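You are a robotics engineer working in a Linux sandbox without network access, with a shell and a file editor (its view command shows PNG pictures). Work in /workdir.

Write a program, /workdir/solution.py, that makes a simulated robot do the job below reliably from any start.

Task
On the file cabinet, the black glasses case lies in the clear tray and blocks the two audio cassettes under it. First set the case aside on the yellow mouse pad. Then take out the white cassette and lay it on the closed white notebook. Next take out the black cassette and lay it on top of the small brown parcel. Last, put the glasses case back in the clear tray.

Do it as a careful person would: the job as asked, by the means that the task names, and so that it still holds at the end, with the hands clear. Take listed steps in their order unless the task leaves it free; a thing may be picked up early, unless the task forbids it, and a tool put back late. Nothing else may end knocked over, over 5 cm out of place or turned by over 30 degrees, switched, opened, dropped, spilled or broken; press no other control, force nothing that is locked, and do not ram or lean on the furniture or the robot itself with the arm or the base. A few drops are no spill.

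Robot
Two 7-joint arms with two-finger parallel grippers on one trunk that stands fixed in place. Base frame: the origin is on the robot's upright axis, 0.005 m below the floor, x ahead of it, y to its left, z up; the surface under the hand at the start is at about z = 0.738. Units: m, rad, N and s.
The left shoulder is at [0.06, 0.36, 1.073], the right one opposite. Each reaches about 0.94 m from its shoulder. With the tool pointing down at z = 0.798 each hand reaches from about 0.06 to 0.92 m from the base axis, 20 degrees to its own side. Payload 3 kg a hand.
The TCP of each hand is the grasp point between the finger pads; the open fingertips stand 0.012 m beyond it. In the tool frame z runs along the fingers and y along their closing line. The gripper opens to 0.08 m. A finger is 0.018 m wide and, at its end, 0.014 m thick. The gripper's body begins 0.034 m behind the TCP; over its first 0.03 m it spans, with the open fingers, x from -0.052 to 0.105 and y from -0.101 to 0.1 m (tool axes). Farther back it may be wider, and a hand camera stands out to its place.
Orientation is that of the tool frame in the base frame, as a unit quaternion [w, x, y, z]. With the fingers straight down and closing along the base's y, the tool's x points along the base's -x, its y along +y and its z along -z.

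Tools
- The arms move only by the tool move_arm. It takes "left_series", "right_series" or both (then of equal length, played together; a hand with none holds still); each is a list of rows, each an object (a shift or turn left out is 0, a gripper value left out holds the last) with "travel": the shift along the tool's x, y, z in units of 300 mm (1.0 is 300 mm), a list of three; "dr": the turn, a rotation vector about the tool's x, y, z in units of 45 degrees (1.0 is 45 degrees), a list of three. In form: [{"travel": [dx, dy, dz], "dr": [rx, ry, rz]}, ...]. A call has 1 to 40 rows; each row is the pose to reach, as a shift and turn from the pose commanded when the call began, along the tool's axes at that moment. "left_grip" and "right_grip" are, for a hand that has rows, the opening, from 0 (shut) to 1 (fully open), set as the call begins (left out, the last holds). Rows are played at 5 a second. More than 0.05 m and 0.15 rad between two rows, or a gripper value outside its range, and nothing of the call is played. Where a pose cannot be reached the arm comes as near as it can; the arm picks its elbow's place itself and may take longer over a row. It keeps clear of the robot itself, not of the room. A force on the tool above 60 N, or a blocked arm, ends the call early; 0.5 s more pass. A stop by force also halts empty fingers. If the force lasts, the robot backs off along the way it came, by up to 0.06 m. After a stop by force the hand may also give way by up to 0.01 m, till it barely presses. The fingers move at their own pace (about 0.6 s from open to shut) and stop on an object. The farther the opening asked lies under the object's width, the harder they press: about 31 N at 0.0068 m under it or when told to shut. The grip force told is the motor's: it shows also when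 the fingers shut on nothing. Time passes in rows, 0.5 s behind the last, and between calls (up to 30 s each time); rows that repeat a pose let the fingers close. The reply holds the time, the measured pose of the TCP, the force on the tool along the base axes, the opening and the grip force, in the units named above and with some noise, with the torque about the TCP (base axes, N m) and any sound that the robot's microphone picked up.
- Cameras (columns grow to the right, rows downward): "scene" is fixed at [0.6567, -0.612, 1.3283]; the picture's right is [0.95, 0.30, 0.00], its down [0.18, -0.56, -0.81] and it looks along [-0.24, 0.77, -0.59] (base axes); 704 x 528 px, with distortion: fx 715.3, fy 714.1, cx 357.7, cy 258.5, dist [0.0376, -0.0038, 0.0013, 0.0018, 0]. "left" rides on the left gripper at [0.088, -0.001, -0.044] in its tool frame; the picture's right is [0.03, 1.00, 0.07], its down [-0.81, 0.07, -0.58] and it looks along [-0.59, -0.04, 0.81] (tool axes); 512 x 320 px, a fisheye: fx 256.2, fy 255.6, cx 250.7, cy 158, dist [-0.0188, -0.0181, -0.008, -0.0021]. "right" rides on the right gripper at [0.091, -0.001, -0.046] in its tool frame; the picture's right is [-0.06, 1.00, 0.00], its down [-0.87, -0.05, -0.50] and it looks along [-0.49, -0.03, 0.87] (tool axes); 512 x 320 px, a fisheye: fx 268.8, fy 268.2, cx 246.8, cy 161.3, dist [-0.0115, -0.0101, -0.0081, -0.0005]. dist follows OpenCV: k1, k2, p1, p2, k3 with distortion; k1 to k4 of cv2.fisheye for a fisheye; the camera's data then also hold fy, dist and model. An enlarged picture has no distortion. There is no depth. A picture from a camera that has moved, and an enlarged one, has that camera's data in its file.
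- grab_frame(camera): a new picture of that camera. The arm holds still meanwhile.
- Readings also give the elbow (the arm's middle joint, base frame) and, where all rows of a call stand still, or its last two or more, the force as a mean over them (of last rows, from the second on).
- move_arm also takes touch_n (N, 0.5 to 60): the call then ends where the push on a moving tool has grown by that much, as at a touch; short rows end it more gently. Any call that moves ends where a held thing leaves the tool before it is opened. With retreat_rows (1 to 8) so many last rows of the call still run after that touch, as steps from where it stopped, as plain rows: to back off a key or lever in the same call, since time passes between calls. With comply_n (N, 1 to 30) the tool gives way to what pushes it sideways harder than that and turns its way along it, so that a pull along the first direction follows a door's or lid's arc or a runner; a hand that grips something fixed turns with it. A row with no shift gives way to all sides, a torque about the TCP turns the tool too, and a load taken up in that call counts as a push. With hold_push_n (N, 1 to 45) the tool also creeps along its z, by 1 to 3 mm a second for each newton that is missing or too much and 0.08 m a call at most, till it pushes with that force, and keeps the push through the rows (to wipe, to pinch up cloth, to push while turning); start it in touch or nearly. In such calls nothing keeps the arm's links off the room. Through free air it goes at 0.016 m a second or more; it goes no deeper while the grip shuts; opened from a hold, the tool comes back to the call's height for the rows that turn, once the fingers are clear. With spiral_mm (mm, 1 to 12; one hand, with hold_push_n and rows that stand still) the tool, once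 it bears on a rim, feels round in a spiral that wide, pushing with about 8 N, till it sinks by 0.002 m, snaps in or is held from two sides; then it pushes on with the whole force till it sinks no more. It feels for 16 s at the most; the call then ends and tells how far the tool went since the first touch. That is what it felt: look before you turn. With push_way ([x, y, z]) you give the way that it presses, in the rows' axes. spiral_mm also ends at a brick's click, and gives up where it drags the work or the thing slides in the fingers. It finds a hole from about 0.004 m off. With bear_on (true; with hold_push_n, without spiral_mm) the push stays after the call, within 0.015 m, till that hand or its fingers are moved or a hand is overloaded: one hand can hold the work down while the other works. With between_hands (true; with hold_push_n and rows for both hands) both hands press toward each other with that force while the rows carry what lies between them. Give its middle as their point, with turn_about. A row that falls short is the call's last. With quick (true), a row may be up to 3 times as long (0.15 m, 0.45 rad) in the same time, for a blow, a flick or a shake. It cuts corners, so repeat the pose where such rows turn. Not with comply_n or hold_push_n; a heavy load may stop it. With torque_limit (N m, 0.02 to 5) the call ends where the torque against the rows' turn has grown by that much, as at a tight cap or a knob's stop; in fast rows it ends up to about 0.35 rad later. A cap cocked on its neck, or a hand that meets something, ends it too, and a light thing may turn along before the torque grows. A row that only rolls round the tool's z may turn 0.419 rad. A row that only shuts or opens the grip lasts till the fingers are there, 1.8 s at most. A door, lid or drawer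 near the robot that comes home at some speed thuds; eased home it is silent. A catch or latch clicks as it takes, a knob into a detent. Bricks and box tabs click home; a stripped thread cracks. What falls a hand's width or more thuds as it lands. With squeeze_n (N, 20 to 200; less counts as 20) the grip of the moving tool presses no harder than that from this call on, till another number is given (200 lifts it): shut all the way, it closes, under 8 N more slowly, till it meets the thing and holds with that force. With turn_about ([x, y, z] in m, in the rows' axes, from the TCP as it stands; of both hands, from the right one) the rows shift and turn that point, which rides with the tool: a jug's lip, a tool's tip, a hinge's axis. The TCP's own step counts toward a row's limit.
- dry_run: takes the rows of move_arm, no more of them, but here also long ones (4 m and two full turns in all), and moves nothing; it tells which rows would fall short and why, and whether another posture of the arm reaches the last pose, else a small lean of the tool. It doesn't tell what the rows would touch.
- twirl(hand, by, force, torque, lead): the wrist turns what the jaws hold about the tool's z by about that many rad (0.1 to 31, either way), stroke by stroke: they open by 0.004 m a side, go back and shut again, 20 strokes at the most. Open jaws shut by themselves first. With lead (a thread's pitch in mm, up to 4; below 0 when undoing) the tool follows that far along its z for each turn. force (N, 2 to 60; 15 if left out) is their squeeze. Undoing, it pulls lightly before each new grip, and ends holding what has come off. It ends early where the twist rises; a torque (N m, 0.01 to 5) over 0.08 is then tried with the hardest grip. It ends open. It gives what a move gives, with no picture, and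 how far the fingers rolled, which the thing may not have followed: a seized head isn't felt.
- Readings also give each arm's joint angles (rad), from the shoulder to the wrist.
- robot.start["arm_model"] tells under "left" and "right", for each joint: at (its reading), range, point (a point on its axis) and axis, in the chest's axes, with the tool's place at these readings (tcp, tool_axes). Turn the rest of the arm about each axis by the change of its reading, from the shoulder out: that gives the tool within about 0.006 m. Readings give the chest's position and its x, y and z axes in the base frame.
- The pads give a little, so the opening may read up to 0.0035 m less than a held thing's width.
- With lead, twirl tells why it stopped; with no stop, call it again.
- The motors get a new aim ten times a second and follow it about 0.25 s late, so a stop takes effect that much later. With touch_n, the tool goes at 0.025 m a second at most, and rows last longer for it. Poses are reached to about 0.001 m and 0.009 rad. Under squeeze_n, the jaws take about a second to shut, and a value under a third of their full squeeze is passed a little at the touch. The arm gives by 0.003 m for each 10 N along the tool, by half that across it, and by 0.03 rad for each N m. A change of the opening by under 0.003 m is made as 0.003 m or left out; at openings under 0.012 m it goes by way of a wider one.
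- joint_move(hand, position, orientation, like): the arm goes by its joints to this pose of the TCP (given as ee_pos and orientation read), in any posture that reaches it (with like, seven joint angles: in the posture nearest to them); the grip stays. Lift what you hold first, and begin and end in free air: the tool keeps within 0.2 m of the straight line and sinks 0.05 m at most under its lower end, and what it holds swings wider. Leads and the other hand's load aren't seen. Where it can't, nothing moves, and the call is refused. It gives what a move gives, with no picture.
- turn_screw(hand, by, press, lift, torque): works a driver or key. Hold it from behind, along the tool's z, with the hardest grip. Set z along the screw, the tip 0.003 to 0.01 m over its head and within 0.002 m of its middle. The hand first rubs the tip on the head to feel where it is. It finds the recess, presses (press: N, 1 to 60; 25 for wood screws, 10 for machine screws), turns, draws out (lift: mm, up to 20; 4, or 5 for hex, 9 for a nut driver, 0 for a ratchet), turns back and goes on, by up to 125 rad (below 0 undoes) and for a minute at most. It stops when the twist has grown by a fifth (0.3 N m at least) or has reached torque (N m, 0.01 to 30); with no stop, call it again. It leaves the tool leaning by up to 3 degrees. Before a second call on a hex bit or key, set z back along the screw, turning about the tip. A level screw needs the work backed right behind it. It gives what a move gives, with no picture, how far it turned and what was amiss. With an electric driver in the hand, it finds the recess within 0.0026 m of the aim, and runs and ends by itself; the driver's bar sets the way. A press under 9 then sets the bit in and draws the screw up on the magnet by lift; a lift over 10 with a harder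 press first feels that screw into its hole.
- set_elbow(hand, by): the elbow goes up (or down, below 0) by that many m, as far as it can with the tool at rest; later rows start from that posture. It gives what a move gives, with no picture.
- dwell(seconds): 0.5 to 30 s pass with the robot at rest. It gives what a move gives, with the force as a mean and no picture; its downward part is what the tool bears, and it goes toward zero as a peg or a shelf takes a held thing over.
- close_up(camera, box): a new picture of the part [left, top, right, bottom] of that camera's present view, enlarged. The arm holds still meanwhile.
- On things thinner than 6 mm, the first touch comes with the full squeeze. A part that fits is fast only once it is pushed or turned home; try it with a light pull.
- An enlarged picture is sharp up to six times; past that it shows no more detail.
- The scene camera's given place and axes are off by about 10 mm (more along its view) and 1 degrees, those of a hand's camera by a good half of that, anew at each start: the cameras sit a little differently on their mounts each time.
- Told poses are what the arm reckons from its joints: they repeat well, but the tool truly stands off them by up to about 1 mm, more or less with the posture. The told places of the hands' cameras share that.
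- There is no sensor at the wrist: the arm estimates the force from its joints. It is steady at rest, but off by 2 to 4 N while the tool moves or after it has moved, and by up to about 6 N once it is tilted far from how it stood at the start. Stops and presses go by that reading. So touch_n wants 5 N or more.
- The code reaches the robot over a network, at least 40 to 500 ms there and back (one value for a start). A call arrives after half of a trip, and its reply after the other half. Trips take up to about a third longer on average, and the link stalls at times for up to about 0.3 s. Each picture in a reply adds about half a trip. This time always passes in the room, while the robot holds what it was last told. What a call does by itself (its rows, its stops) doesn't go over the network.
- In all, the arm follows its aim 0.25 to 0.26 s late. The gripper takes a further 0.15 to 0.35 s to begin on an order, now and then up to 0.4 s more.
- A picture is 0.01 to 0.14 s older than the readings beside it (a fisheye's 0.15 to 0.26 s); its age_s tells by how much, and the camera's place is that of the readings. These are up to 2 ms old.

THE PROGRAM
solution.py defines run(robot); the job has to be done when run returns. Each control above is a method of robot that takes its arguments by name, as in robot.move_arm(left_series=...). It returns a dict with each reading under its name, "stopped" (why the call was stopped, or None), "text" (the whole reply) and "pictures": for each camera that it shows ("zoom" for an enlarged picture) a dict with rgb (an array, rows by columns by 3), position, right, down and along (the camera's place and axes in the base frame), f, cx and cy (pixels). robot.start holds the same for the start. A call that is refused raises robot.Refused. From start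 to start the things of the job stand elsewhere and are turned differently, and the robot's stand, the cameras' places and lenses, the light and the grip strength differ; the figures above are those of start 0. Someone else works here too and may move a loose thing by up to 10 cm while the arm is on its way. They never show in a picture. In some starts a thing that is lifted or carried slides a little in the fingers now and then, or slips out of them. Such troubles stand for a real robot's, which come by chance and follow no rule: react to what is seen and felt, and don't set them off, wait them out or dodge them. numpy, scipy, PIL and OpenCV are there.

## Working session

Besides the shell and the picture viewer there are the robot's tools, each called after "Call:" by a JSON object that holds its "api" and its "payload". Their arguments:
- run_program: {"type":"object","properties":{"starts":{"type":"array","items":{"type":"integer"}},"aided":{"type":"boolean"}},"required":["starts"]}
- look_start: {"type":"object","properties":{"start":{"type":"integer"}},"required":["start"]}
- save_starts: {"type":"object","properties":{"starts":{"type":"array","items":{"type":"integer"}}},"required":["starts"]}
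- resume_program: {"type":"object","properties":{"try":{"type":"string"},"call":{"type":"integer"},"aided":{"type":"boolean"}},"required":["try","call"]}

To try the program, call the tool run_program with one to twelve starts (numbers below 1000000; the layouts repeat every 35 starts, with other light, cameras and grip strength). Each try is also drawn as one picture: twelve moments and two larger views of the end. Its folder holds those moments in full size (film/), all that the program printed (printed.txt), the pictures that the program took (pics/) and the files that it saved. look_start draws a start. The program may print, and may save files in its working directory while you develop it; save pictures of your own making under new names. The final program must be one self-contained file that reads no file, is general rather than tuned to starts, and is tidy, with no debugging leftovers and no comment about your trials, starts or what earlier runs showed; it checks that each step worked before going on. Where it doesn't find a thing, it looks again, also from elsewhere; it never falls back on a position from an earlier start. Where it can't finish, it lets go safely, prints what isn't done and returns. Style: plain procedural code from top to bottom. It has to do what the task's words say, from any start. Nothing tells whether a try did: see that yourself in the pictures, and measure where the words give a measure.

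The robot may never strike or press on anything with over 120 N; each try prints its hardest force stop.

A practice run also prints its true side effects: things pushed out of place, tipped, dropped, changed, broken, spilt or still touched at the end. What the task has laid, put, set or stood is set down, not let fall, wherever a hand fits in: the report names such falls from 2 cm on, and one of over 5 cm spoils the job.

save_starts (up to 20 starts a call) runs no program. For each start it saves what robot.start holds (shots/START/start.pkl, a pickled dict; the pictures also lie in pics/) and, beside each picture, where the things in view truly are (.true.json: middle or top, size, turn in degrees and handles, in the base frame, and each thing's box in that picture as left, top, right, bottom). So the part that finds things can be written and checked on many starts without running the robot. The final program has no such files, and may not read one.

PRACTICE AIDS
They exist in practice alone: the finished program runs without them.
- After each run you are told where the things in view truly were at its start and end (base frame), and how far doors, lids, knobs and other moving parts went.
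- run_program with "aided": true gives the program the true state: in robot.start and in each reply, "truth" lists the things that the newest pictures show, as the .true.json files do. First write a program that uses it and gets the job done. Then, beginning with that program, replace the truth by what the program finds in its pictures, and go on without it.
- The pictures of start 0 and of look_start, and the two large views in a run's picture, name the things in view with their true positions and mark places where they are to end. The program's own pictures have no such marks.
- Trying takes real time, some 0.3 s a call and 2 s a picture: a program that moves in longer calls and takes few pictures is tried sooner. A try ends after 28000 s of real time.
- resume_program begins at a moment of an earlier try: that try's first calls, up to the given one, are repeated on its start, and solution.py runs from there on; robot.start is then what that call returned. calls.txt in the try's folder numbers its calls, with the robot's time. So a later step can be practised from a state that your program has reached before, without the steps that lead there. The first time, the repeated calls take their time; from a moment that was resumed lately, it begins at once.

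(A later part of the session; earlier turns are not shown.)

```bash
cd /workdir/dev && wc -l main.py && sed -n 1,420p main.py
```

```text
1093 main.py
"""Set the glasses case aside, lay out the two cassettes from under it, and put the case back.

Things are found by fitting their outlines to enlarged pictures from the two hand cameras.
Poses are 4 x 4 matrices in the base frame. A thing's pose is at its middle, with x along its
length; the strap of the glasses case is on its -y side. A grasp is the tool's pose in that frame.
"""
from contextlib import suppress
from itertools import product
from types import SimpleNamespace

import cv2
import numpy as np
from scipy import fft, ndimage
from scipy.spatial import ConvexHull, cKDTree
from scipy.spatial.transform import Rotation

STEPS = (("case", "pad"), ("white", "notebook"), ("black", "parcel"), ("case", "tray"))
LABEL = {"case": "glasses case", "white": "white cassette", "black": "black cassette",
         "pad": "mouse pad", "notebook": "notebook", "parcel": "parcel", "tray": "tray"}
CASSETTES = ("white", "black")
CARRIED = ("case",) + CASSETTES
PLACES = ("pad", "notebook", "parcel", "tray")
# Where a thing can change hands when no arm reaches both ends of its way.
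STOPOVER = {"case": "pad", "white": "parcel", "black": "white"}

SIZE = {"case": (0.154, 0.0594, 0.0385), "white": (0.1, 0.064, 0.011), "black": (0.1, 0.064, 0.011),
        "pad": (0.195, 0.107, 0.003), "notebook": (0.2, 0.143, 0.0125), "parcel": (0.13, 0.1, 0.06),
        "tray": (0.194, 0.136, 0.039)}
STRAP = 0.01  # how far the strap stands off the case
TRAY_FLOOR = 0.004
TRAY_TAPER = 0.03  # how much narrower the tray's floor is than its rim

# The mix of red, green and blue in which a thing stands out, and how well its edges have to show.
GREY = (1 / 3, 1 / 3, 1 / 3)
TINT = {"case": (-0.6, -0.4, 0), "white": GREY, "black": GREY,
        "pad": (0, 1, -1), "notebook": (0, 0.2, 0.8), "parcel": (1, 0, -1), "tray": GREY}
MIN_CONTRAST = {"case": 3, "white": 4, "black": 4, "pad": 4, "notebook": 2.5, "parcel": 3, "tray": 0.8}
MIN_SUPPORT = {"case": 0.76, "white": 0.82, "black": 0.82, "pad": 0.72, "notebook": 0.8, "parcel": 0.72, "tray": 0.62}
# How far a fit may change a thing's place (3), turn (3) and size (2), and the camera's place (3) and turn (3).
FLAT = np.r_[0.05, 0.05, 0, 0, 0, 0.3, 0.03, 0.03, [0] * 6]
LOOSE = np.r_[0.05, 0.05, 0.015, 0.2, 0.2, 0.3, 0.02, 0, [0] * 6]
GRIPPED = np.r_[0.02, 0.002, 0.01, 0.1, 0.2, 0.003, 0, 0, [0] * 6]
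WITH_CAMERA = np.r_[0.05, 0.05, 0.02, 0, 0, 0.3, 0.03, 0, [0.007] * 3, [0.012] * 3]
FINE = [0.003, 0.002, 0.002]  # how far edges are sought in a fit's last rounds
# How a thing may lie after a fall: its height over the cabinet, its pitch and its roll.
LIES = ((0.006, 0, 0), (0.03, 0, 0), (0.06, 0, 0), (0.025, 0, 0.7), (0.025, 0, -0.7),
        (0.03, 0, 1.2), (0.03, 0, -1.2), (0.025, 0.55, 0), (0.025, -0.55, 0))

HANDS = ("right", "left")
OTHER = {"right": "left", "left": "right"}
SHOULDER = {"right": np.array([0.06, -0.36, 1.073]), "left": np.array([0.06, 0.36, 1.073])}
UPPER_ARM, FOREARM, FOREARM_CRANK = 0.3266, 0.3928, 0.21
TIP = 0.012
OPEN = 0.08
LEANS = (-0.4, -0.2, 0, 0.1, 0.2, 0.3, 0.4)
HAND_BALLS = np.array(
    [(0, y, -0.054, 0.021) for y in np.linspace(-0.084, 0.084, 9)]
    + [(0, y, -0.088, 0.034) for y in np.linspace(-0.074, 0.074, 5)]
    + [(0, y, -0.14, 0.045) for y in (-0.055, 0, 0.055)]
    + [(-0.042, 0, -0.066, 0.024), (0.095, 0, -0.068, 0.024), (0.055, 0, -0.086, 0.015)]
    + [(0, 0, -0.2, 0.055), (0, 0, -0.26, 0.055)])

DOWN = np.diag([-1.0, 1.0, -1.0, 1.0])
UP = np.array([0.0, 0.0, 1.0])
CORNERS = np.array(list(product((-0.5, 0.5), (-0.5, 0.5), [0])))
WORK_MIDDLE = np.array([0.68, 0.03, 0.738])
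# Views of one spot from all round: the turn from the arm's bearing, the tool's lean and the distance.
ROUND_VIEWS = ((0, -0.35, 0.4), (-1.3, 0, 0.36), (-1.3, -0.1, 0.2), (0, 0.1, 0.2),
               (0, -0.5, 0.2), (1.3, -0.1, 0.2), (1.3, 0, 0.36))

world = SimpleNamespace()


class Setback(Exception):
    """Something did not go as planned."""


# ---------------------------------------------------------------- geometry

def frame(position=(0, 0, 0), yaw=0.0, pitch=0.0, roll=0.0):
    pose = np.eye(4)
    pose[:3, :3] = Rotation.from_euler("ZYX", [yaw, pitch, roll]).as_matrix()
    pose[:3, 3] = position
    return pose


def angles(pose):
    return Rotation.from_matrix(pose[:3, :3]).as_euler("ZYX")


def tool_pose(position, yaw, lean):
    """The tool pointing down, with its fingertips leant ahead along the heading."""
    return frame(position, yaw, -lean) @ DOWN


def raised(pose, by, direction=UP):
    pose = pose.copy()
    pose[:3, 3] += by * direction
    return pose


def apply(pose, points):
    return np.asarray(points) @ pose[:3, :3].T + pose[:3, 3]


def unit(vectors):
    return vectors / (np.linalg.norm(vectors, axis=-1, keepdims=True) + 1e-12)


def spatial(flat, height):
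    """Points in space from complex points in the plane."""
    return np.stack([flat.real, flat.imag, np.broadcast_to(height, flat.shape)], axis=-1)


def bearing(start, end):
    return np.arctan2(end[1] - start[1], end[0] - start[0])


def differ(first, second):
    change = np.linalg.inv(first) @ second
    return np.linalg.norm(change[:3, 3]) > 0.01 or Rotation.from_matrix(change[:3, :3]).magnitude() > 0.15


def cheapest(options):
    return min(options, key=lambda option: option[0])


def altered(record, **changes):
    return SimpleNamespace(**{**vars(record), **changes})


# ---------------------------------------------------------------- the arms and the room round them

def tcp(hand):
    w, x, y, z = world.reading[hand + "_orientation"]
    pose = frame(world.reading[hand + "_ee_pos"])
    pose[:3, :3] = Rotation.from_quat([x, y, z, w]).as_matrix()
    return pose


def opening(hand):
    return world.reading[hand + "_gripper_width"]


def wrist(hand, pose):
    """The wrist's centre and the direction from there to the tool's axis."""
    along = pose[:3, 2]
    flange = pose[:3, 3] - 0.207 * along
    outward = flange - SHOULDER[hand]
    outward = unit(outward - (outward @ along) * along)
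    return flange - 0.088 * outward, outward


def spare_reach(hand, pose):
    """How much farther the arm could stretch; below zero where it can't take the pose."""
    centre, outward = wrist(hand, pose)
    span = np.linalg.norm(centre - SHOULDER[hand])
    if outward @ pose[:3, 0] > 0.25 or span < 0.27:
        return -1.0
    return UPPER_ARM + FOREARM - 0.005 - span


def arm_balls(hand, pose):
    """Balls (x, y, z, radius) that cover the gripper's body, its camera, the forearm and the wrist's motor."""
    centre = wrist(hand, pose)[0]
    span = np.linalg.norm(SHOULDER[hand] - centre)
    back = (SHOULDER[hand] - centre) / span
    slope = FOREARM_CRANK + np.arccos(min(1, (span**2 + FOREARM**2 - UPPER_ARM**2) / (2 * span * FOREARM)))
    forearm = FOREARM * (np.cos(slope) * back + np.sin(slope) * unit(UP - back[2] * back))
    motor = centre + 0.075 * unit(np.cross(forearm, pose[:3, 2]) * SHOULDER[hand][1])
    return np.vstack([np.column_stack([apply(pose, HAND_BALLS[:, :3]), HAND_BALLS[:, 3]]),
                      np.linspace([*centre, 0.065], [*centre + forearm, 0.08], 7),
                      np.linspace([*motor, 0.065], [*motor + forearm / 2, 0.05], 4)])


def finger_balls(pose, width):
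    centres = [(x, side * (width / 2 + max(0.006, height / 2)), TIP - height)
               for x, side, height in product((-0.006, 0.006), (-1, 1), np.linspace(0.009, 0.04, 5))]
    return np.column_stack([apply(pose, centres), np.full(len(centres), 0.008)])


def thing_balls(name, pose):
    length, width, height = world.things[name].size / 2
    radius = max(height, 0.008)
    centres = list(product(np.linspace(radius - length, length - radius, 9),
                           np.linspace(radius - width, width - radius, 5), [0]))
    return np.column_stack([apply(pose, centres), np.full(len(centres), radius + 0.001)])


def thing_points(name):
    thing = world.things[name]
    length, width, height = thing.size
    if name == "tray":
        profile = [(0, height / 2), *np.linspace((0.012, height / 2), (TRAY_TAPER, -height / 2), 8)]
        points = np.vstack([spatial(ring(length - inset, width - inset, 0.02, count=36)[0], level)
                            for inset, level in profile])
    else:
        sides = thing.size + [0.005, 0.005, 0]
        points = list(product(*(np.linspace(-side / 2, side / 2, int(side / 0.006) + 2) for side in sides)))
    return apply(thing.pose, points)


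def obstacles(ignored=None):
    things = [thing_points(name) for name, thing in world.things.items() if thing.support and name != ignored]
    return cKDTree(np.vstack([*world.clutter.values(), *things]))


def clearance(tree, balls):
    nearest = np.minimum(tree.query(balls[:, :3], distance_upper_bound=0.14)[0], balls[:, 2] - world.top)
    return np.min(nearest - balls[:, 3])


# ---------------------------------------------------------------- moving

def between(start, goal, step=0.03):
    """Poses from start to goal; the heading never turns through the robot's own side."""
    first, last = (np.r_[pose[:3, 3], angles(pose @ DOWN)] for pose in (start, goal))
    count = max(np.linalg.norm((last - first)[:3]) / step, np.abs(last - first)[3:].sum() / 0.13)
    return [frame(row[:3], *row[3:]) @ DOWN for row in np.linspace(first, last, int(count) + 2)[1:]]


def through(corners, step):
    return [pose for leg in zip(corners, corners[1:]) for pose in between(*leg, step)]


def play(hand, poses, **options):
    """Move through the poses. Returns why the arm was stopped, if it was."""
    for first in range(0, len(poses), 40):
        steps = np.linalg.inv(tcp(hand)) @ poses[first:first + 40]
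        options[hand + "_series"] = [
            {"travel": (step[:3, 3] / 0.3).tolist(),
             "dr": (Rotation.from_matrix(step[:3, :3]).as_rotvec() / (np.pi / 4)).tolist()} for step in steps]
        try:
            world.reading = world.robot.move_arm(**options)
        except world.robot.Refused as refusal:
            raise Setback(f"a move was refused ({refusal})") from refusal
        if world.held:
            world.things[world.held.name].pose = tcp(world.held.hand) @ np.linalg.inv(world.held.grasp)
        if world.reading["stopped"]:
            break
    return world.reading["stopped"]


def follow(hand, poses):
    """Move through free air and come to rest at the last pose."""
    stop = play(hand, poses + poses[-1:] * 2)
    if stop or differ(tcp(hand), poses[-1]):
        raise Setback(stop or f"the {hand} arm fell short")


def glide(hand, goal):
    follow(hand, between(tcp(hand), goal, 0.015))


def feel(hand, goal):
    """Creep to the goal. Returns whether something stopped the hand on the way."""
    return play(hand, between(tcp(hand), goal, 0.002), touch_n=7)


def set_grip(hand, width):
    play(hand, [tcp(hand)] * 2, **{hand + "_grip": float(min(width / OPEN, 1))})


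def lift_elbow(hand):
    """Keep the elbow high, clear of things and of the ends of the shoulder's joints."""
    if abs(world.reading[hand + "_joint angles"][2]) > 0.25:
        world.reading = world.robot.set_elbow(hand=hand, by=0.3)


def travel(hand, goal):
    """Go up, across and down to the goal, no higher than is needed to clear what is in the way."""
    start = tcp(hand)
    held = world.held if world.held and world.held.hand == hand else None
    tree = obstacles(held and held.name)
    routes = []
    for height in min(start[2, 3], goal[2, 3]) + np.arange(0, 0.34, 0.01):
        corners = [raised(end, max(0, height - end[2, 3])) for end in (start, goal)]
        corners = [raised(corner, np.clip(-spare_reach(hand, corner), 0, 0.05), unit(SHOULDER[hand] - corner[:3, 3]))
                   for corner in corners]
        across = between(*corners, 0.01)
        balls = [arm_balls(hand, pose) for pose in across] + [finger_balls(pose, opening(hand)) for pose in across]
        if held:
            balls += [thing_balls(held.name, pose @ np.linalg.inv(held.grasp)) for pose in across]
        lack = max(0, 0.015 - clearance(tree, np.vstack(balls)))
        routes.append((lack + 0.04 * height, [start, *corners, goal]))
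        if lack == 0 or height > world.top + 0.36:
            break
    corners = min(routes, key=lambda route: route[0])[1]
    follow(hand, through(corners, 0.02 if held else 0.035))
    lift_elbow(hand)


def watch_pose(hand):
    """High up on the hand's own side, with the whole cabinet in view."""
    position = np.array([0.36, 0.9 * SHOULDER[hand][1], 1.17])
    return tool_pose(position, bearing(position, WORK_MIDDLE), 0.25)


def park(hand):
    if differ(tcp(hand), watch_pose(hand)):
        travel(hand, watch_pose(hand))


# ---------------------------------------------------------------- pictures

def camera_pose(shot):
    pose = frame(shot["position"])
    pose[:3, :3] = Rotation.from_matrix(np.column_stack([shot["right"], shot["down"], shot["along"]])).as_matrix()
    return pose


def take_picture(hand, centre, radius):
    """An enlarged picture from a hand's camera of what lies within the radius of the centre."""
    lens = world.robot.start["pictures"][hand]
    sight = apply(np.linalg.inv(tcp(hand) @ world.mount[hand]), centre)
    middle = [lens["cx"], lens["cy"]] + lens["f"] * np.arccos(unit(sight)[2]) * unit(sight[:2])
    limit = np.array(lens["rgb"].shape[1::-1])
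    half = lens["f"] * min(np.arctan(radius / np.linalg.norm(sight)), 0.8) * np.array([1, 0.5])
    middle = np.clip(middle, half, limit - half)
    box = [int(value) for value in np.r_[middle - half, middle + half]]
    shot = world.robot.close_up(camera=hand, box=box)["pictures"]["zoom"]
    pose = camera_pose(shot) @ world.correction[hand]
    balls = np.vstack([arm_balls(side, tcp(side)) for side in HANDS]
                      + [finger_balls(tcp(side), opening(side)) + [0, 0, 0, 0.005] for side in HANDS])
    balls = balls[np.linalg.norm(balls[:, :3] - pose[:3, 3], axis=1) > balls[:, 3] + 0.03]
    return SimpleNamespace(rgb=shot["rgb"].astype(np.float32), pose=pose, focal=shot["f"],
                           centre=np.array([shot["cx"], shot["cy"]]), balls=balls)


def pictures_round(hand, centre, radius, views):
    """Pictures of a spot from those of the views that an empty hand can safely take."""
    park(OTHER[hand])
    tree = obstacles()
    pictures = []
    for turn, lean, nearest in views:
        for distance in nearest + np.arange(0, 0.2, 0.03):
            pose = tool_pose(np.zeros(3), bearing(SHOULDER[hand], centre) + turn, lean)
            pose[:3, 3] = centre - apply(pose @ world.mount[hand], [0, 0, distance])
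            room = clearance(tree, np.vstack([arm_balls(hand, pose), finger_balls(pose, OPEN)]))
            if spare_reach(hand, pose) > 0 and room > 0.025 and pose[2, 3] > world.top + 0.09:
                travel(hand, pose)
                pictures.append(take_picture(hand, centre, radius))
                break
    return pictures


def project(picture, points):
    local = (points - picture.pose[:3, 3]) @ picture.pose[:3, :3]
    return picture.centre + picture.focal * local[..., :2] / np.maximum(local[..., 2:], 1e-3)


def sample(image, pixels):
    pixels = pixels.astype(np.float32)
    return cv2.remap(image, pixels[..., 0], pixels[..., 1], cv2.INTER_LINEAR, borderMode=cv2.BORDER_REPLICATE)


def in_sight(picture, points):
    """Which points lie within the picture and behind none of its balls."""
    pixels = project(picture, points)
    seen = np.all((pixels > 3) & (pixels < np.array(picture.rgb.shape[1::-1]) - 4), axis=-1)
    rays = points - picture.pose[:3, 3]
    centres = picture.balls[:, :3] - picture.pose[:3, 3]
    along = unit(rays) @ centres.T
    crossed = (centres**2).sum(1) - along**2 < picture.balls[:, 3] ** 2
    return seen & ~np.any(crossed & (along > 0) & (along < np.linalg.norm(rays, axis=-1)[..., None]), axis=-1)


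def facing(name, pose, picture):
    """How squarely a camera sees a thing's face; the round case shows its outline to all sides."""
    return 1 if name == "case" else unit(picture.pose[:3, 3] - pose[:3, 3]) @ pose[:3, 2]


# ---------------------------------------------------------------- outlines

def ring(length, width, radius=0.0, centre=0j, light=True, count=12):
    """Complex points and tangents round a rounded rectangle; the lighter side is on the left."""
    side = (np.arange(count) + 0.5) / count
    points, tangents = [], []
    for quarter, (out, across) in enumerate([(length, width), (width, length)] * 2):
        turn = 1j**quarter
        if across > 2 * radius:
            points.append(turn * (out / 2 + 1j * (side - 0.5) * (across - 2 * radius) * 0.95))
            tangents.append(np.full(count, turn * 1j))
        if radius:
            arc = np.exp(0.5j * np.pi * side[1::3])
            points.append(turn * (complex(out / 2 - radius, across / 2 - radius) + radius * arc))
            tangents.append(turn * arc * 1j)
    return np.array([centre + np.concatenate(points), np.concatenate(tangents) * (1 if light else -1)])


def stroke(start, end, count=12):
    return np.array([np.linspace(start, end, count + 2)[1:-1], np.full(count, (end - start) / abs(end - start))])


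def cassette_face(name):
    """The edges on a cassette's face: window, stripe, hubs, and head guard or label."""
    edges = [ring(0.06, 0.0154, 0.0077, light=False), stroke(-0.045 + 0.0131j, 0.045 + 0.0131j)]
    edges += [ring(0.013, 0.013, 0.0065, centre=x) for x in (-0.021, 0.021)]
    edges = [edge[:, np.abs(edge[0].imag - 0.0075) > 0.002] for edge in edges]
    if name == "white":
        edges += [stroke(-0.035 - 0.031j, -0.03 - 0.0176j, 5), stroke(-0.03 - 0.0176j, 0.03 - 0.0176j, 20),
                  stroke(0.03 - 0.0176j, 0.035 - 0.031j, 5)]
    else:
        edges += [ring(0.091, 0.0414, centre=0.0065j)]
    return np.hstack(edges)


def case_silhouette(size, eye):
    """The rim of the case, a superellipsoid with a bowed strap, as it is seen from the eye."""
    half = size / 2
    toward = unit(eye / half)
    first = unit(np.cross(toward, [0.01, 1, 0.02]))
    around = np.linspace(0, 2 * np.pi, 64, endpoint=False)[:, None]
    outward = np.cos(around) * first + np.sin(around) * np.cross(toward, first)
    angle, step = np.full_like(around, 1.3), 0.65
    for _ in range(9):
        ray = np.cos(angle) * toward + np.sin(angle) * outward
        girth = np.linalg.norm(ray[:, 1:], 2.9, axis=1, keepdims=True)
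        points = half * ray / (np.abs(ray[:, :1]) ** 3.7 + girth**3.7) ** (1 / 3.7)
        normals = np.sign(ray) * np.hstack([np.abs(ray[:, :1]) ** 2.7, girth**0.8 * np.abs(ray[:, 1:]) ** 1.9]) / half
```

```bash
cd /workdir/dev && sed -n 420,800p main.py
```

```text
        normals = np.sign(ray) * np.hstack([np.abs(ray[:, :1]) ** 2.7, girth**0.8 * np.abs(ray[:, 1:]) ** 1.9]) / half
        angle, step = angle + step * np.sign(((eye - points) * normals).sum(1, keepdims=True)), step / 2
    along = points[:, 0]
    strap = spatial(along - 1j * (half[1] + STRAP - 4.3 * along**2), 0) + 0.001 * unit(normals)
    outside = (((strap - points) * normals).sum(1) > 0) & (np.abs(along) < 0.055)
    points[outside] = strap[outside]
    return points, unit(np.cross(eye - points, normals))


def outline(name, size, pose, picture):
    """Points and tangents, in the base frame, of the edges that a thing shows to a camera."""
    eye = apply(np.linalg.inv(pose), picture.pose[:3, 3])
    length, width, height = size
    if name == "case":
        points, tangents = case_silhouette(size, eye)
        return apply(pose, points), tangents @ pose[:3, :3].T
    if name in CASSETTES:
        points, tangents = cassette_face(name)
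    elif name == "tray":
        points, tangents = np.hstack([ring(length, width, 0.025),
                                      ring(length - 0.015, width - 0.013, 0.02, light=False)])
    elif name == "parcel":
        points, tangents = np.hstack([ring(length, width), ring(0.71 * length, 0.6 * width, light=False)])
    else:
        points, tangents = ring(length, width, count=20)
    level = height / 2
    if name in ("pad", "parcel"):
        side_shows = (((complex(*eye[:2]) - points) / tangents).imag < 0) & ((points / tangents).imag < 0)
        level = np.where(side_shows, -level, level)
    return apply(pose, spatial(points, level)), spatial(tangents, 0) @ pose[:3, :3].T


# ---------------------------------------------------------------- matching outlines to pictures

def find_edges(name, picture, points, tangents, reach):
    """The picture's edges within reach (m) of an outline: their planes through the camera, and their contrast."""
    pixels = project(picture, points)
    ahead = unit(project(picture, points + 1e-4 * tangents) - pixels)
    across = ahead[:, ::-1] * [-1, 1]
    reach = np.clip(reach * picture.focal / np.linalg.norm(points.mean(0) - picture.pose[:3, 3]), 2, 40)
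    steps = np.arange(-reach - 3, reach + 3, 0.5)
    line = pixels[:, None] + steps[:, None] * across[:, None]
    profile = np.mean([sample(picture.rgb, line + k * ahead[:, None]) for k in (-1.5, 0, 1.5)], axis=0) @ TINT[name]
    if name == "tray":  # the clear rim is lighter than a dark ground, and darker than a white one
        profile = -np.abs(profile - np.percentile(profile[:, len(steps) // 2], 75))
    fall = -2 * ndimage.gaussian_filter1d(profile, 2, axis=1, order=1)
    best = np.argmax((fall * np.exp(-0.5 * (steps / reach) ** 2))[:, 4:-4], axis=1) + 4
    before, peak, after = (fall[np.arange(len(best)), best + k] for k in (-1, 0, 1))
    shift = steps[best] + 0.5 * np.clip(0.5 * (after - before) / np.maximum(2 * peak - before - after, 1e-6), -1, 1)
    found = pixels + shift[:, None] * across - picture.centre
    planes = np.column_stack([across, -(found * across).sum(1) / picture.focal])
    return unit(planes) @ picture.pose[:3, :3].T, peak


def fit(name, thing, pictures, reaches, slack):
    """Fit a thing's outline to the pictures' edges, in one round for each reach.

    Returns the thing, with the share of its outline that the edges support, and the camera's change.
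    """
    stretch = np.eye(3, 2) if name == "notebook" else np.array([[name not in CASSETTES, 0]] * 3)
    pose, size, total = thing.pose, thing.size, np.zeros(14)
    for reach in reaches:
        slopes, gaps, hits = [], [], []
        for picture in pictures:
            picture = altered(picture, pose=picture.pose @ frame(total[8:11], *total[:10:-1]))
            points, tangents = outline(name, size, pose, picture)
            planes, contrast = find_edges(name, picture, points, tangents, reach)
            rays, axes = points - picture.pose[:3, 3], picture.pose[:3, :3]
            arms, normals = (points - pose[:3, 3]) @ pose[:3, :3], planes @ pose[:3, :3]
            slope = np.hstack([normals, np.cross(arms, normals), arms * normals @ stretch,
                               -planes @ axes, np.cross(planes, rays) @ axes])
            blur = (0.0004 + np.linalg.norm(rays, axis=1) * (0.001 + 0.3 / picture.focal))[:, None]
            gap = (planes * rays / blur).sum(1)
            seen = in_sight(picture, points) & (facing(name, pose, picture) > 0.15)
            clear = contrast > MIN_CONTRAST[name]
            slopes.append((slope * slack / blur)[seen & clear])
            gaps.append(gap[seen & clear])
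            hits.append((clear * np.exp(-gap**2 / 8))[seen])
        slopes, gaps, hits = np.vstack(slopes), np.concatenate(gaps), np.concatenate(hits)
        step = np.zeros(14)
        for tolerance in (8, 4, 2, 1, 1):
            weighted = slopes.T * 0.1 / (1 + ((gaps + slopes @ step) / tolerance) ** 2)
            step = -np.linalg.solve(weighted @ slopes + np.eye(14), weighted @ gaps + total / np.maximum(slack, 1e-9))
        step *= slack
        total += step
        pose = pose @ frame(step[:3], *step[5:2:-1])
        size = np.clip(size * (1 + stretch @ step[6:8]), *np.outer((0.91, 1.09), SIZE[name]))
    support = hits.sum() / max(len(hits), 0.7 * len(points))
    return SimpleNamespace(pose=pose, size=size, support=support), frame(total[8:11], *total[:10:-1])


def candidates(name, guess, picture, radius):
    """The poses, in the plane of a guess and near it, at which a thing's outline matches the picture best."""
    cell = 0.0015 if name in CASSETTES else 0.003
    count = fft.next_fast_len(int(2 * (radius + 0.7 * guess.size[0]) / cell))
    line = (np.arange(count) - count // 2) * cell
    grid = line + 1j * line[:, None]
    plane = apply(guess.pose, spatial(grid, 0))
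    view = altered(picture, pose=np.linalg.inv(guess.pose) @ picture.pose)
    eye = view.pose[:3, 3]
    image = cv2.GaussianBlur(picture.rgb @ TINT[name], (0, 0), 0.4 * cell * picture.focal / np.linalg.norm(eye))
    along_y, along_x = np.gradient(cv2.GaussianBlur(sample(image, project(picture, plane)), (0, 0), 0.8))
    slope = (along_x + 1j * along_y) * cv2.resize(in_sight(picture, plane[2::4, 2::4]).astype(float), (count, count))
    spectrum = fft.fft2(ndimage.gaussian_filter(slope / (np.abs(slope) + MIN_CONTRAST[name]), 0.8))
    best, best_yaw = np.full(grid.shape, -1.0), np.zeros(grid.shape)
    for yaw in np.radians(np.arange(0, 360, 8) if name in CARRIED else np.arange(0, 180, 4)):
        points, tangents = outline(name, guess.size, frame(yaw=yaw), view)
        flat = eye + (points - eye) * eye[2] / (eye[2] - points[:, 2:])
        columns, rows = (np.round(flat[:, :2] / cell).astype(int) % count).T
        pattern = np.zeros(grid.shape, complex)
        np.add.at(pattern, (rows, columns), (1j * tangents[:, 0] - tangents[:, 1]) / len(points))
        score = fft.ifft2(spectrum * fft.fft2(pattern).conj()).real
        best, best_yaw = np.maximum(best, score), np.where(score > best, yaw, best_yaw)
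    best[np.abs(grid) > radius] = -1
    poses = []
    for _ in range(4):
        peak = np.unravel_index(np.argmax(best), best.shape)
        poses.append(guess.pose @ frame(spatial(grid[peak], 0), best_yaw[peak]))
        best[np.abs(grid - grid[peak]) < 0.012] = -1
    return poses


def brightness(picture, pose, points):
    return sample(picture.rgb, project(picture, apply(pose, points))).sum(-1) + 10


def strap_contrast(case, picture, side):
    """How clearly a thin dark band runs along one side of the case."""
    along, out = np.meshgrid(np.linspace(-0.02, 0.02, 15), case.size[1] / 2 + np.arange(0, 0.018, 0.0005))
    profile = np.log(brightness(picture, case.pose, spatial(along + 1j * side * out, 0)))
    return np.median((ndimage.grey_closing(profile, (15, 1)) - profile)[10:24].max(0))


def is_lookalike(name, thing, pictures):
    """Whether a match is really the other cassette, or the white writing pad under the tray."""
    if name in CASSETTES:
        spots = np.array([[-0.043 - 0.025j, 0.043 - 0.025j], [-0.038, 0.038]])
        picture = max(pictures, key=lambda view: in_sight(view, thing.pose[:3, 3]) * facing(name, thing.pose, view))
        shell, label = brightness(picture, thing.pose, spatial(spots, thing.size[2] / 2)).mean(1)
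        return (shell > 0.6 * label) != (name == "white")
    return name == "notebook" and np.linalg.norm((thing.pose - world.things["tray"].pose)[:2, 3]) < 0.1


def detect(name, guess, pictures, radius):
    """The best fit of a thing within the radius of a guess at it."""
    coarse = 0.003 if name in CASSETTES else 0.008
    slack = LOOSE if name in CARRIED else FLAT
    fits = [fit(name, guess, pictures, FINE, slack)[0]]
    for picture in (view for view in pictures if facing(name, guess.pose, view) > 0.15):
        for pose in [guess.pose] + candidates(name, guess, picture, radius):
            thing = fit(name, altered(guess, pose=pose), [picture], [coarse, coarse / 2], slack)[0]
            fits.append(fit(name, thing, pictures, [coarse] + FINE, slack)[0])
    fits = [thing for thing in fits if not is_lookalike(name, thing, pictures)]
    if not fits:
        return altered(guess, support=0)
    best = max(fits, key=lambda thing: thing.support)
    if name == "case":
        turn = strap_contrast(best, pictures[0], 1) > strap_contrast(best, pictures[0], -1) + 0.2
    else:
        turn = name not in CASSETTES and best.pose[:3, 0] @ guess.pose[:3, 0] < 0
    return fit(name, altered(best, pose=best.pose @ frame(yaw=np.pi * turn)), pictures, FINE, slack)[0]


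def raised_points(pictures):
    """Points of whatever stands up from the cabinet, by matching pictures taken side by side."""
    main = pictures[0]
    eye, shape = main.pose[:3, 3], main.rgb.shape[:2]
    pixels = np.dstack(np.meshgrid(np.arange(shape[1]), np.arange(shape[0])))
    rays = np.dstack([(pixels - main.centre) / main.focal, np.ones(shape)]) @ main.pose[:3, :3].T
    details = [cv2.GaussianBlur(picture.rgb, (0, 0), 0.7) - cv2.GaussianBlur(picture.rgb, (0, 0), 2)
               for picture in pictures]
    depths = 1 / np.linspace(1 / 2.0, 1 / 0.3, 110)
    costs = np.empty((len(depths), *shape), np.float32)
    for index, depth in enumerate(depths):
        misfit = sum(cv2.absdiff(sample(detail, project(picture, eye + depth * rays)), details[0])
                     for picture, detail in zip(pictures[1:], details[1:]))
        costs[index] = cv2.blur(cv2.cvtColor(misfit, cv2.COLOR_RGB2GRAY), (5, 5))
    best, lowest = costs.argmin(0), costs.min(0)
    for index, cost in enumerate(costs):
        cost[np.abs(best - index) <= 3] = np.inf
    points = (eye + depths[best][..., None] * rays)[(costs.min(0) > 1.4 * lowest + 0.5) & (best < len(depths) - 1)]
    points = points[(points[:, 2] > world.top + 0.025) & (np.linalg.norm(points - WORK_MIDDLE, axis=1) < 0.7)]
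    points = points[in_sight(main, points)]
    for radius, area in ((0.015, 1e-4), (0.05, 4e-4)):  # stray matches have little surface round them
        neighbours = cKDTree(points).query_ball_point(points, radius, return_length=True)
        points = points[neighbours * (np.linalg.norm(points - eye, axis=1) / main.focal) ** 2 > area]
    return points


# ---------------------------------------------------------------- finding things

def recognise(name, pictures, radius):
    """Update a thing's pose from the pictures. Returns whether they show it."""
    known = world.things[name]
    hiding = [thing_balls(other, thing.pose) for other, thing in world.things.items()
              if other in CARRIED and other != name and thing.support]
    pictures = [altered(picture, balls=np.vstack([picture.balls, *hiding])) for picture in pictures]
    thing = detect(name, known, pictures, radius)
    for level, pitch, roll in LIES if name in CARRIED else ():
        if thing.support < MIN_SUPPORT[name] + 0.1:
            pose = frame([*known.pose[:2, 3], world.top + known.size[2] / 2 + level], angles(known.pose)[0], pitch, roll)
            thing = max(thing, detect(name, altered(known, pose=pose), pictures, radius), key=lambda match: match.support)
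    if thing.support < MIN_SUPPORT[name]:
        return False
    yaw, pitch, roll = angles(thing.pose)
    if name == "case" and abs(roll) < 0.3:
        thing.pose = frame(thing.pose[:3, 3], yaw, pitch)  # it rocks on its round back
    world.things[name] = thing
    return True


def look_at(name):
    """Look at a thing with both hands from where they are. Returns whether it was seen."""
    centre = world.things[name].pose[:3, 3]
    near, far = sorted(HANDS, key=lambda hand: np.linalg.norm(tcp(hand)[:3, 3] - centre))
    return recognise(name, [take_picture(near, centre, 0.14), take_picture(far, centre, 0.21)], 0.13)


def locate(name):
    """Find a thing: where it was last seen, else from other sides, else anywhere on the cabinet."""
    if look_at(name):
        return
    centre = world.things[name].pose[:3, 3]
    hands = sorted(HANDS, key=lambda hand: np.linalg.norm(SHOULDER[hand] - centre))
    for (spot, radius, distance), hand, turn in product(((centre, 0.2, 0.28), (WORK_MIDDLE, 0.45, 0.48)), hands, (-1, 1)):
        pictures = pictures_round(hand, spot, radius, ((0, -0.25, distance), (turn, 0, distance)))
        if pictures and recognise(name, pictures, radius + np.linalg.norm((spot - centre)[:2])):
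            return
    raise Setback(f"the {LABEL[name]} is nowhere to be seen")


def clutter_seen_by(hand):
    """Points that cover, with a margin, what else stands on the cabinet."""
    park(OTHER[hand])
    pictures = []
    inward = -np.sign(SHOULDER[hand][1]) * watch_pose(hand)[:3, 1]
    for offset in (0.16 * inward, 0.08 * (inward + UP), 0.08 * inward, np.zeros(3)):
        travel(hand, frame(offset) @ watch_pose(hand))
        pictures.append(take_picture(hand, WORK_MIDDLE + 0.08 * UP, 0.45))
    points = raised_points(pictures[2:] + pictures[:2])
    for thing in world.things.values():
        if thing.support:
            beyond = np.abs(apply(np.linalg.inv(thing.pose), points)) - thing.size / 2
            points = points[np.any(beyond > [0.05, 0.05, 0.025], axis=1)]
    cells = np.unique(np.round(points / 0.01), axis=0)[:, None] + list(product((-1, 0, 1), repeat=3))
    return 0.01 * np.unique(cells.reshape(-1, 3), axis=0)


def survey():
    for hand in HANDS:
        world.clutter[hand] = clutter_seen_by(hand)


def calibrate(hand):
    """Find how a hand's camera truly sits, and the cabinet's height, from views all round the mouse pad."""
    for turn in (None, 0, -0.8, 0.8):
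        overview = ([take_picture(hand, WORK_MIDDLE, 0.5)] if turn is None
                    else pictures_round(hand, WORK_MIDDLE, 0.5, [(turn, -0.2, 0.5)]))
        if not overview or not recognise("pad", overview, 0.45):
            continue
        pictures = overview + pictures_round(hand, world.things["pad"].pose[:3, 3], 0.135, ROUND_VIEWS)
        pad, change = fit("pad", world.things["pad"], pictures, [0.03, 0.03, 0.015, 0.008] + FINE, WITH_CAMERA)
        if len(pictures) >= 5 and pad.support > 0.8:
            world.correction[hand] = change
            world.things["pad"], world.top = pad, pad.pose[2, 3] - pad.size[2] / 2
            return park(hand)
    raise Setback(f"the {hand} camera could not be set up on the mouse pad")


def expect(name, position, base):
    """Note where to look first for a thing that has not been seen yet."""
    size = np.array(SIZE[name])
    world.things[name] = SimpleNamespace(pose=frame([*position[:2], base + size[2] / 2]), size=size, support=0)


def explore():
    """Raise the hands, set up their cameras and find the things."""
    for hand in HANDS:
        above = raised(tcp(hand), max(0, 1.12 - tcp(hand)[2, 3]))
        follow(hand, between(tcp(hand), above) + between(above, watch_pose(hand)))
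    survey()
    expect("pad", WORK_MIDDLE, world.top)
    for hand in HANDS:
        calibrate(hand)
    overview = [take_picture(hand, WORK_MIDDLE, 0.42) for hand in HANDS]
    for name, level in (("case", 0.03), ("tray", 0.004), ("notebook", 0), ("parcel", 0)):
        expect(name, world.things["case"].pose[:3, 3] if name == "tray" else WORK_MIDDLE, world.top + level)
        if name == "tray" or not recognise(name, overview, 0.45):
            locate(name)
    for name, level in (("white", SIZE["black"][2]), ("black", 0)):
        expect(name, world.things["tray"].pose[:3, 3], surface("tray")[2, 3] + level)


# ---------------------------------------------------------------- planning

def surface(place):
    """The middle of the face on which things are laid."""
    thing = world.things[place]
    return raised(thing.pose, TRAY_FLOOR - thing.size[2] / 2 if place == "tray" else thing.size[2] / 2)


def rests_on(name, place):
    thing = world.things[name]
    pose = np.linalg.inv(surface(place)) @ thing.pose
    return (np.linalg.norm(pose[:2, 3]) < world.things[place].size[1] / 4
            and abs(pose[2, 3] - thing.size[2] / 2) < 0.009 and abs(pose[2, 0]) < 0.12)


def pose_cost(hand, pose, tree):
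    """How awkward a pose is: near the end of the reach, near other things or with the wrist wound up."""
    spare = spare_reach(hand, pose)
    room = clearance(tree, np.vstack([arm_balls(hand, pose), arm_balls(hand, raised(pose, 0.05))])) if spare > 0 else -1
    if room < -0.012:
        return np.inf
    winding = 1 + wrist(hand, pose)[1] @ pose[:3, 0]
    return 30 * max(0, 0.015 - spare) + 2 * max(0, 1 - room / 0.015) ** 2 + 0.2 * winding


def best_lay(hand, name, grasp, place, tree):
    """The cost and the tool's pose of the best way to lay a thing in the middle of a place."""
    aside = STRAP / 2 if name == "case" else 0
    options = []
    for turn in (0, np.pi) if name == "case" else np.radians(np.arange(0, 360, 15)):
        pose = surface(place) @ frame(yaw=turn) @ frame([0, aside, world.things[name].size[2] / 2]) @ grasp
        options.append((pose_cost(hand, pose, tree) + 0.2 * (abs(np.sin(2 * turn)) + abs(np.sin(turn))), pose))
    return cheapest(options)


def breadth(name):
    return world.things[name].size[1] + (STRAP if name == "case" else 0)


def grips(name, lying, tree, margin):
    """The ways to grip a thing across its width with that margin round the fingers: cost, hand and grasp, cheapest first."""
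    options = []
    for turn, lean, shift in product((0, np.pi), LEANS, (-0.03, -0.015, 0, 0.01, 0.02, 0.03)):
        if name == "case":
            if lean > 0 and shift < 0.09 * lean:  # the camera would come down on it
                continue
            middle = (0, -STRAP / 2, 0.002)
        else:
            middle = (0, 0, TIP * np.cos(lean) + 0.007 * abs(np.sin(lean)) - 0.0025)
        grasp = frame(middle, turn) @ tool_pose([-shift, 0, 0], 0, lean)
        pose = lying @ grasp
        balls = np.vstack([finger_balls(pose, breadth(name) + extra) for extra in (0.003, -0.02)])
        room = clearance(tree, balls + [*max(0, margin) * lying[:3, 2], 0])
        if room > margin:
            cost = (1.5 * (abs(lean) + np.arccos(min(1, -pose[2, 2]))) + 1000 * shift**2 + 10 * abs(shift)
                    + 200 * max(0, 0.003 - room) + sum(not differ(pose, failed) for failed in world.failed_grips))
            options += [(cost + pose_cost(hand, pose, tree), hand, grasp) for hand in HANDS]
    return sorted((option for option in options if option[0] < np.inf), key=lambda option: option[0])


def choose_plan(name, place, margin):
    """The hand and grasp with which to take a thing, and whether to the place or to a stopover."""
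    tree = obstacles(name)
    targets = {place: 0}
    if STOPOVER[name] != place and not rests_on(name, STOPOVER[name]):
        targets[STOPOVER[name]] = 1.5
    best, plan = np.inf, None
    lying = world.things[name].pose
    for (cost, hand, grasp), (target, detour) in product(grips(name, lying, tree, margin), targets.items()):
        if cost + detour < best:
            cost += detour + best_lay(hand, name, grasp, target, tree)[0]
            if cost < best:
                best, plan = cost, SimpleNamespace(name=name, hand=hand, grasp=grasp, origin=lying @ grasp, target=target)
    return plan


def intrusion(name, lying, points):
    """How far the points reach into a thing from its sides."""
    half = world.things[name].size / 2
    local = np.abs(apply(np.linalg.inv(raised(lying, 0.002)), points))
    return np.min(half[:2] - local[local[:, 2] < half[2], :2], axis=1).max(initial=0)


def lies_over(places, pose):
    """Whether a pose is well within the area that the places span."""
    hull = ConvexHull(np.vstack([apply(world.things[place].pose, CORNERS * world.things[place].size)[:, :2]
                                 for place in places]))
    return np.all(hull.equations @ [*pose[:2, 3], 1] < -0.02)
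```

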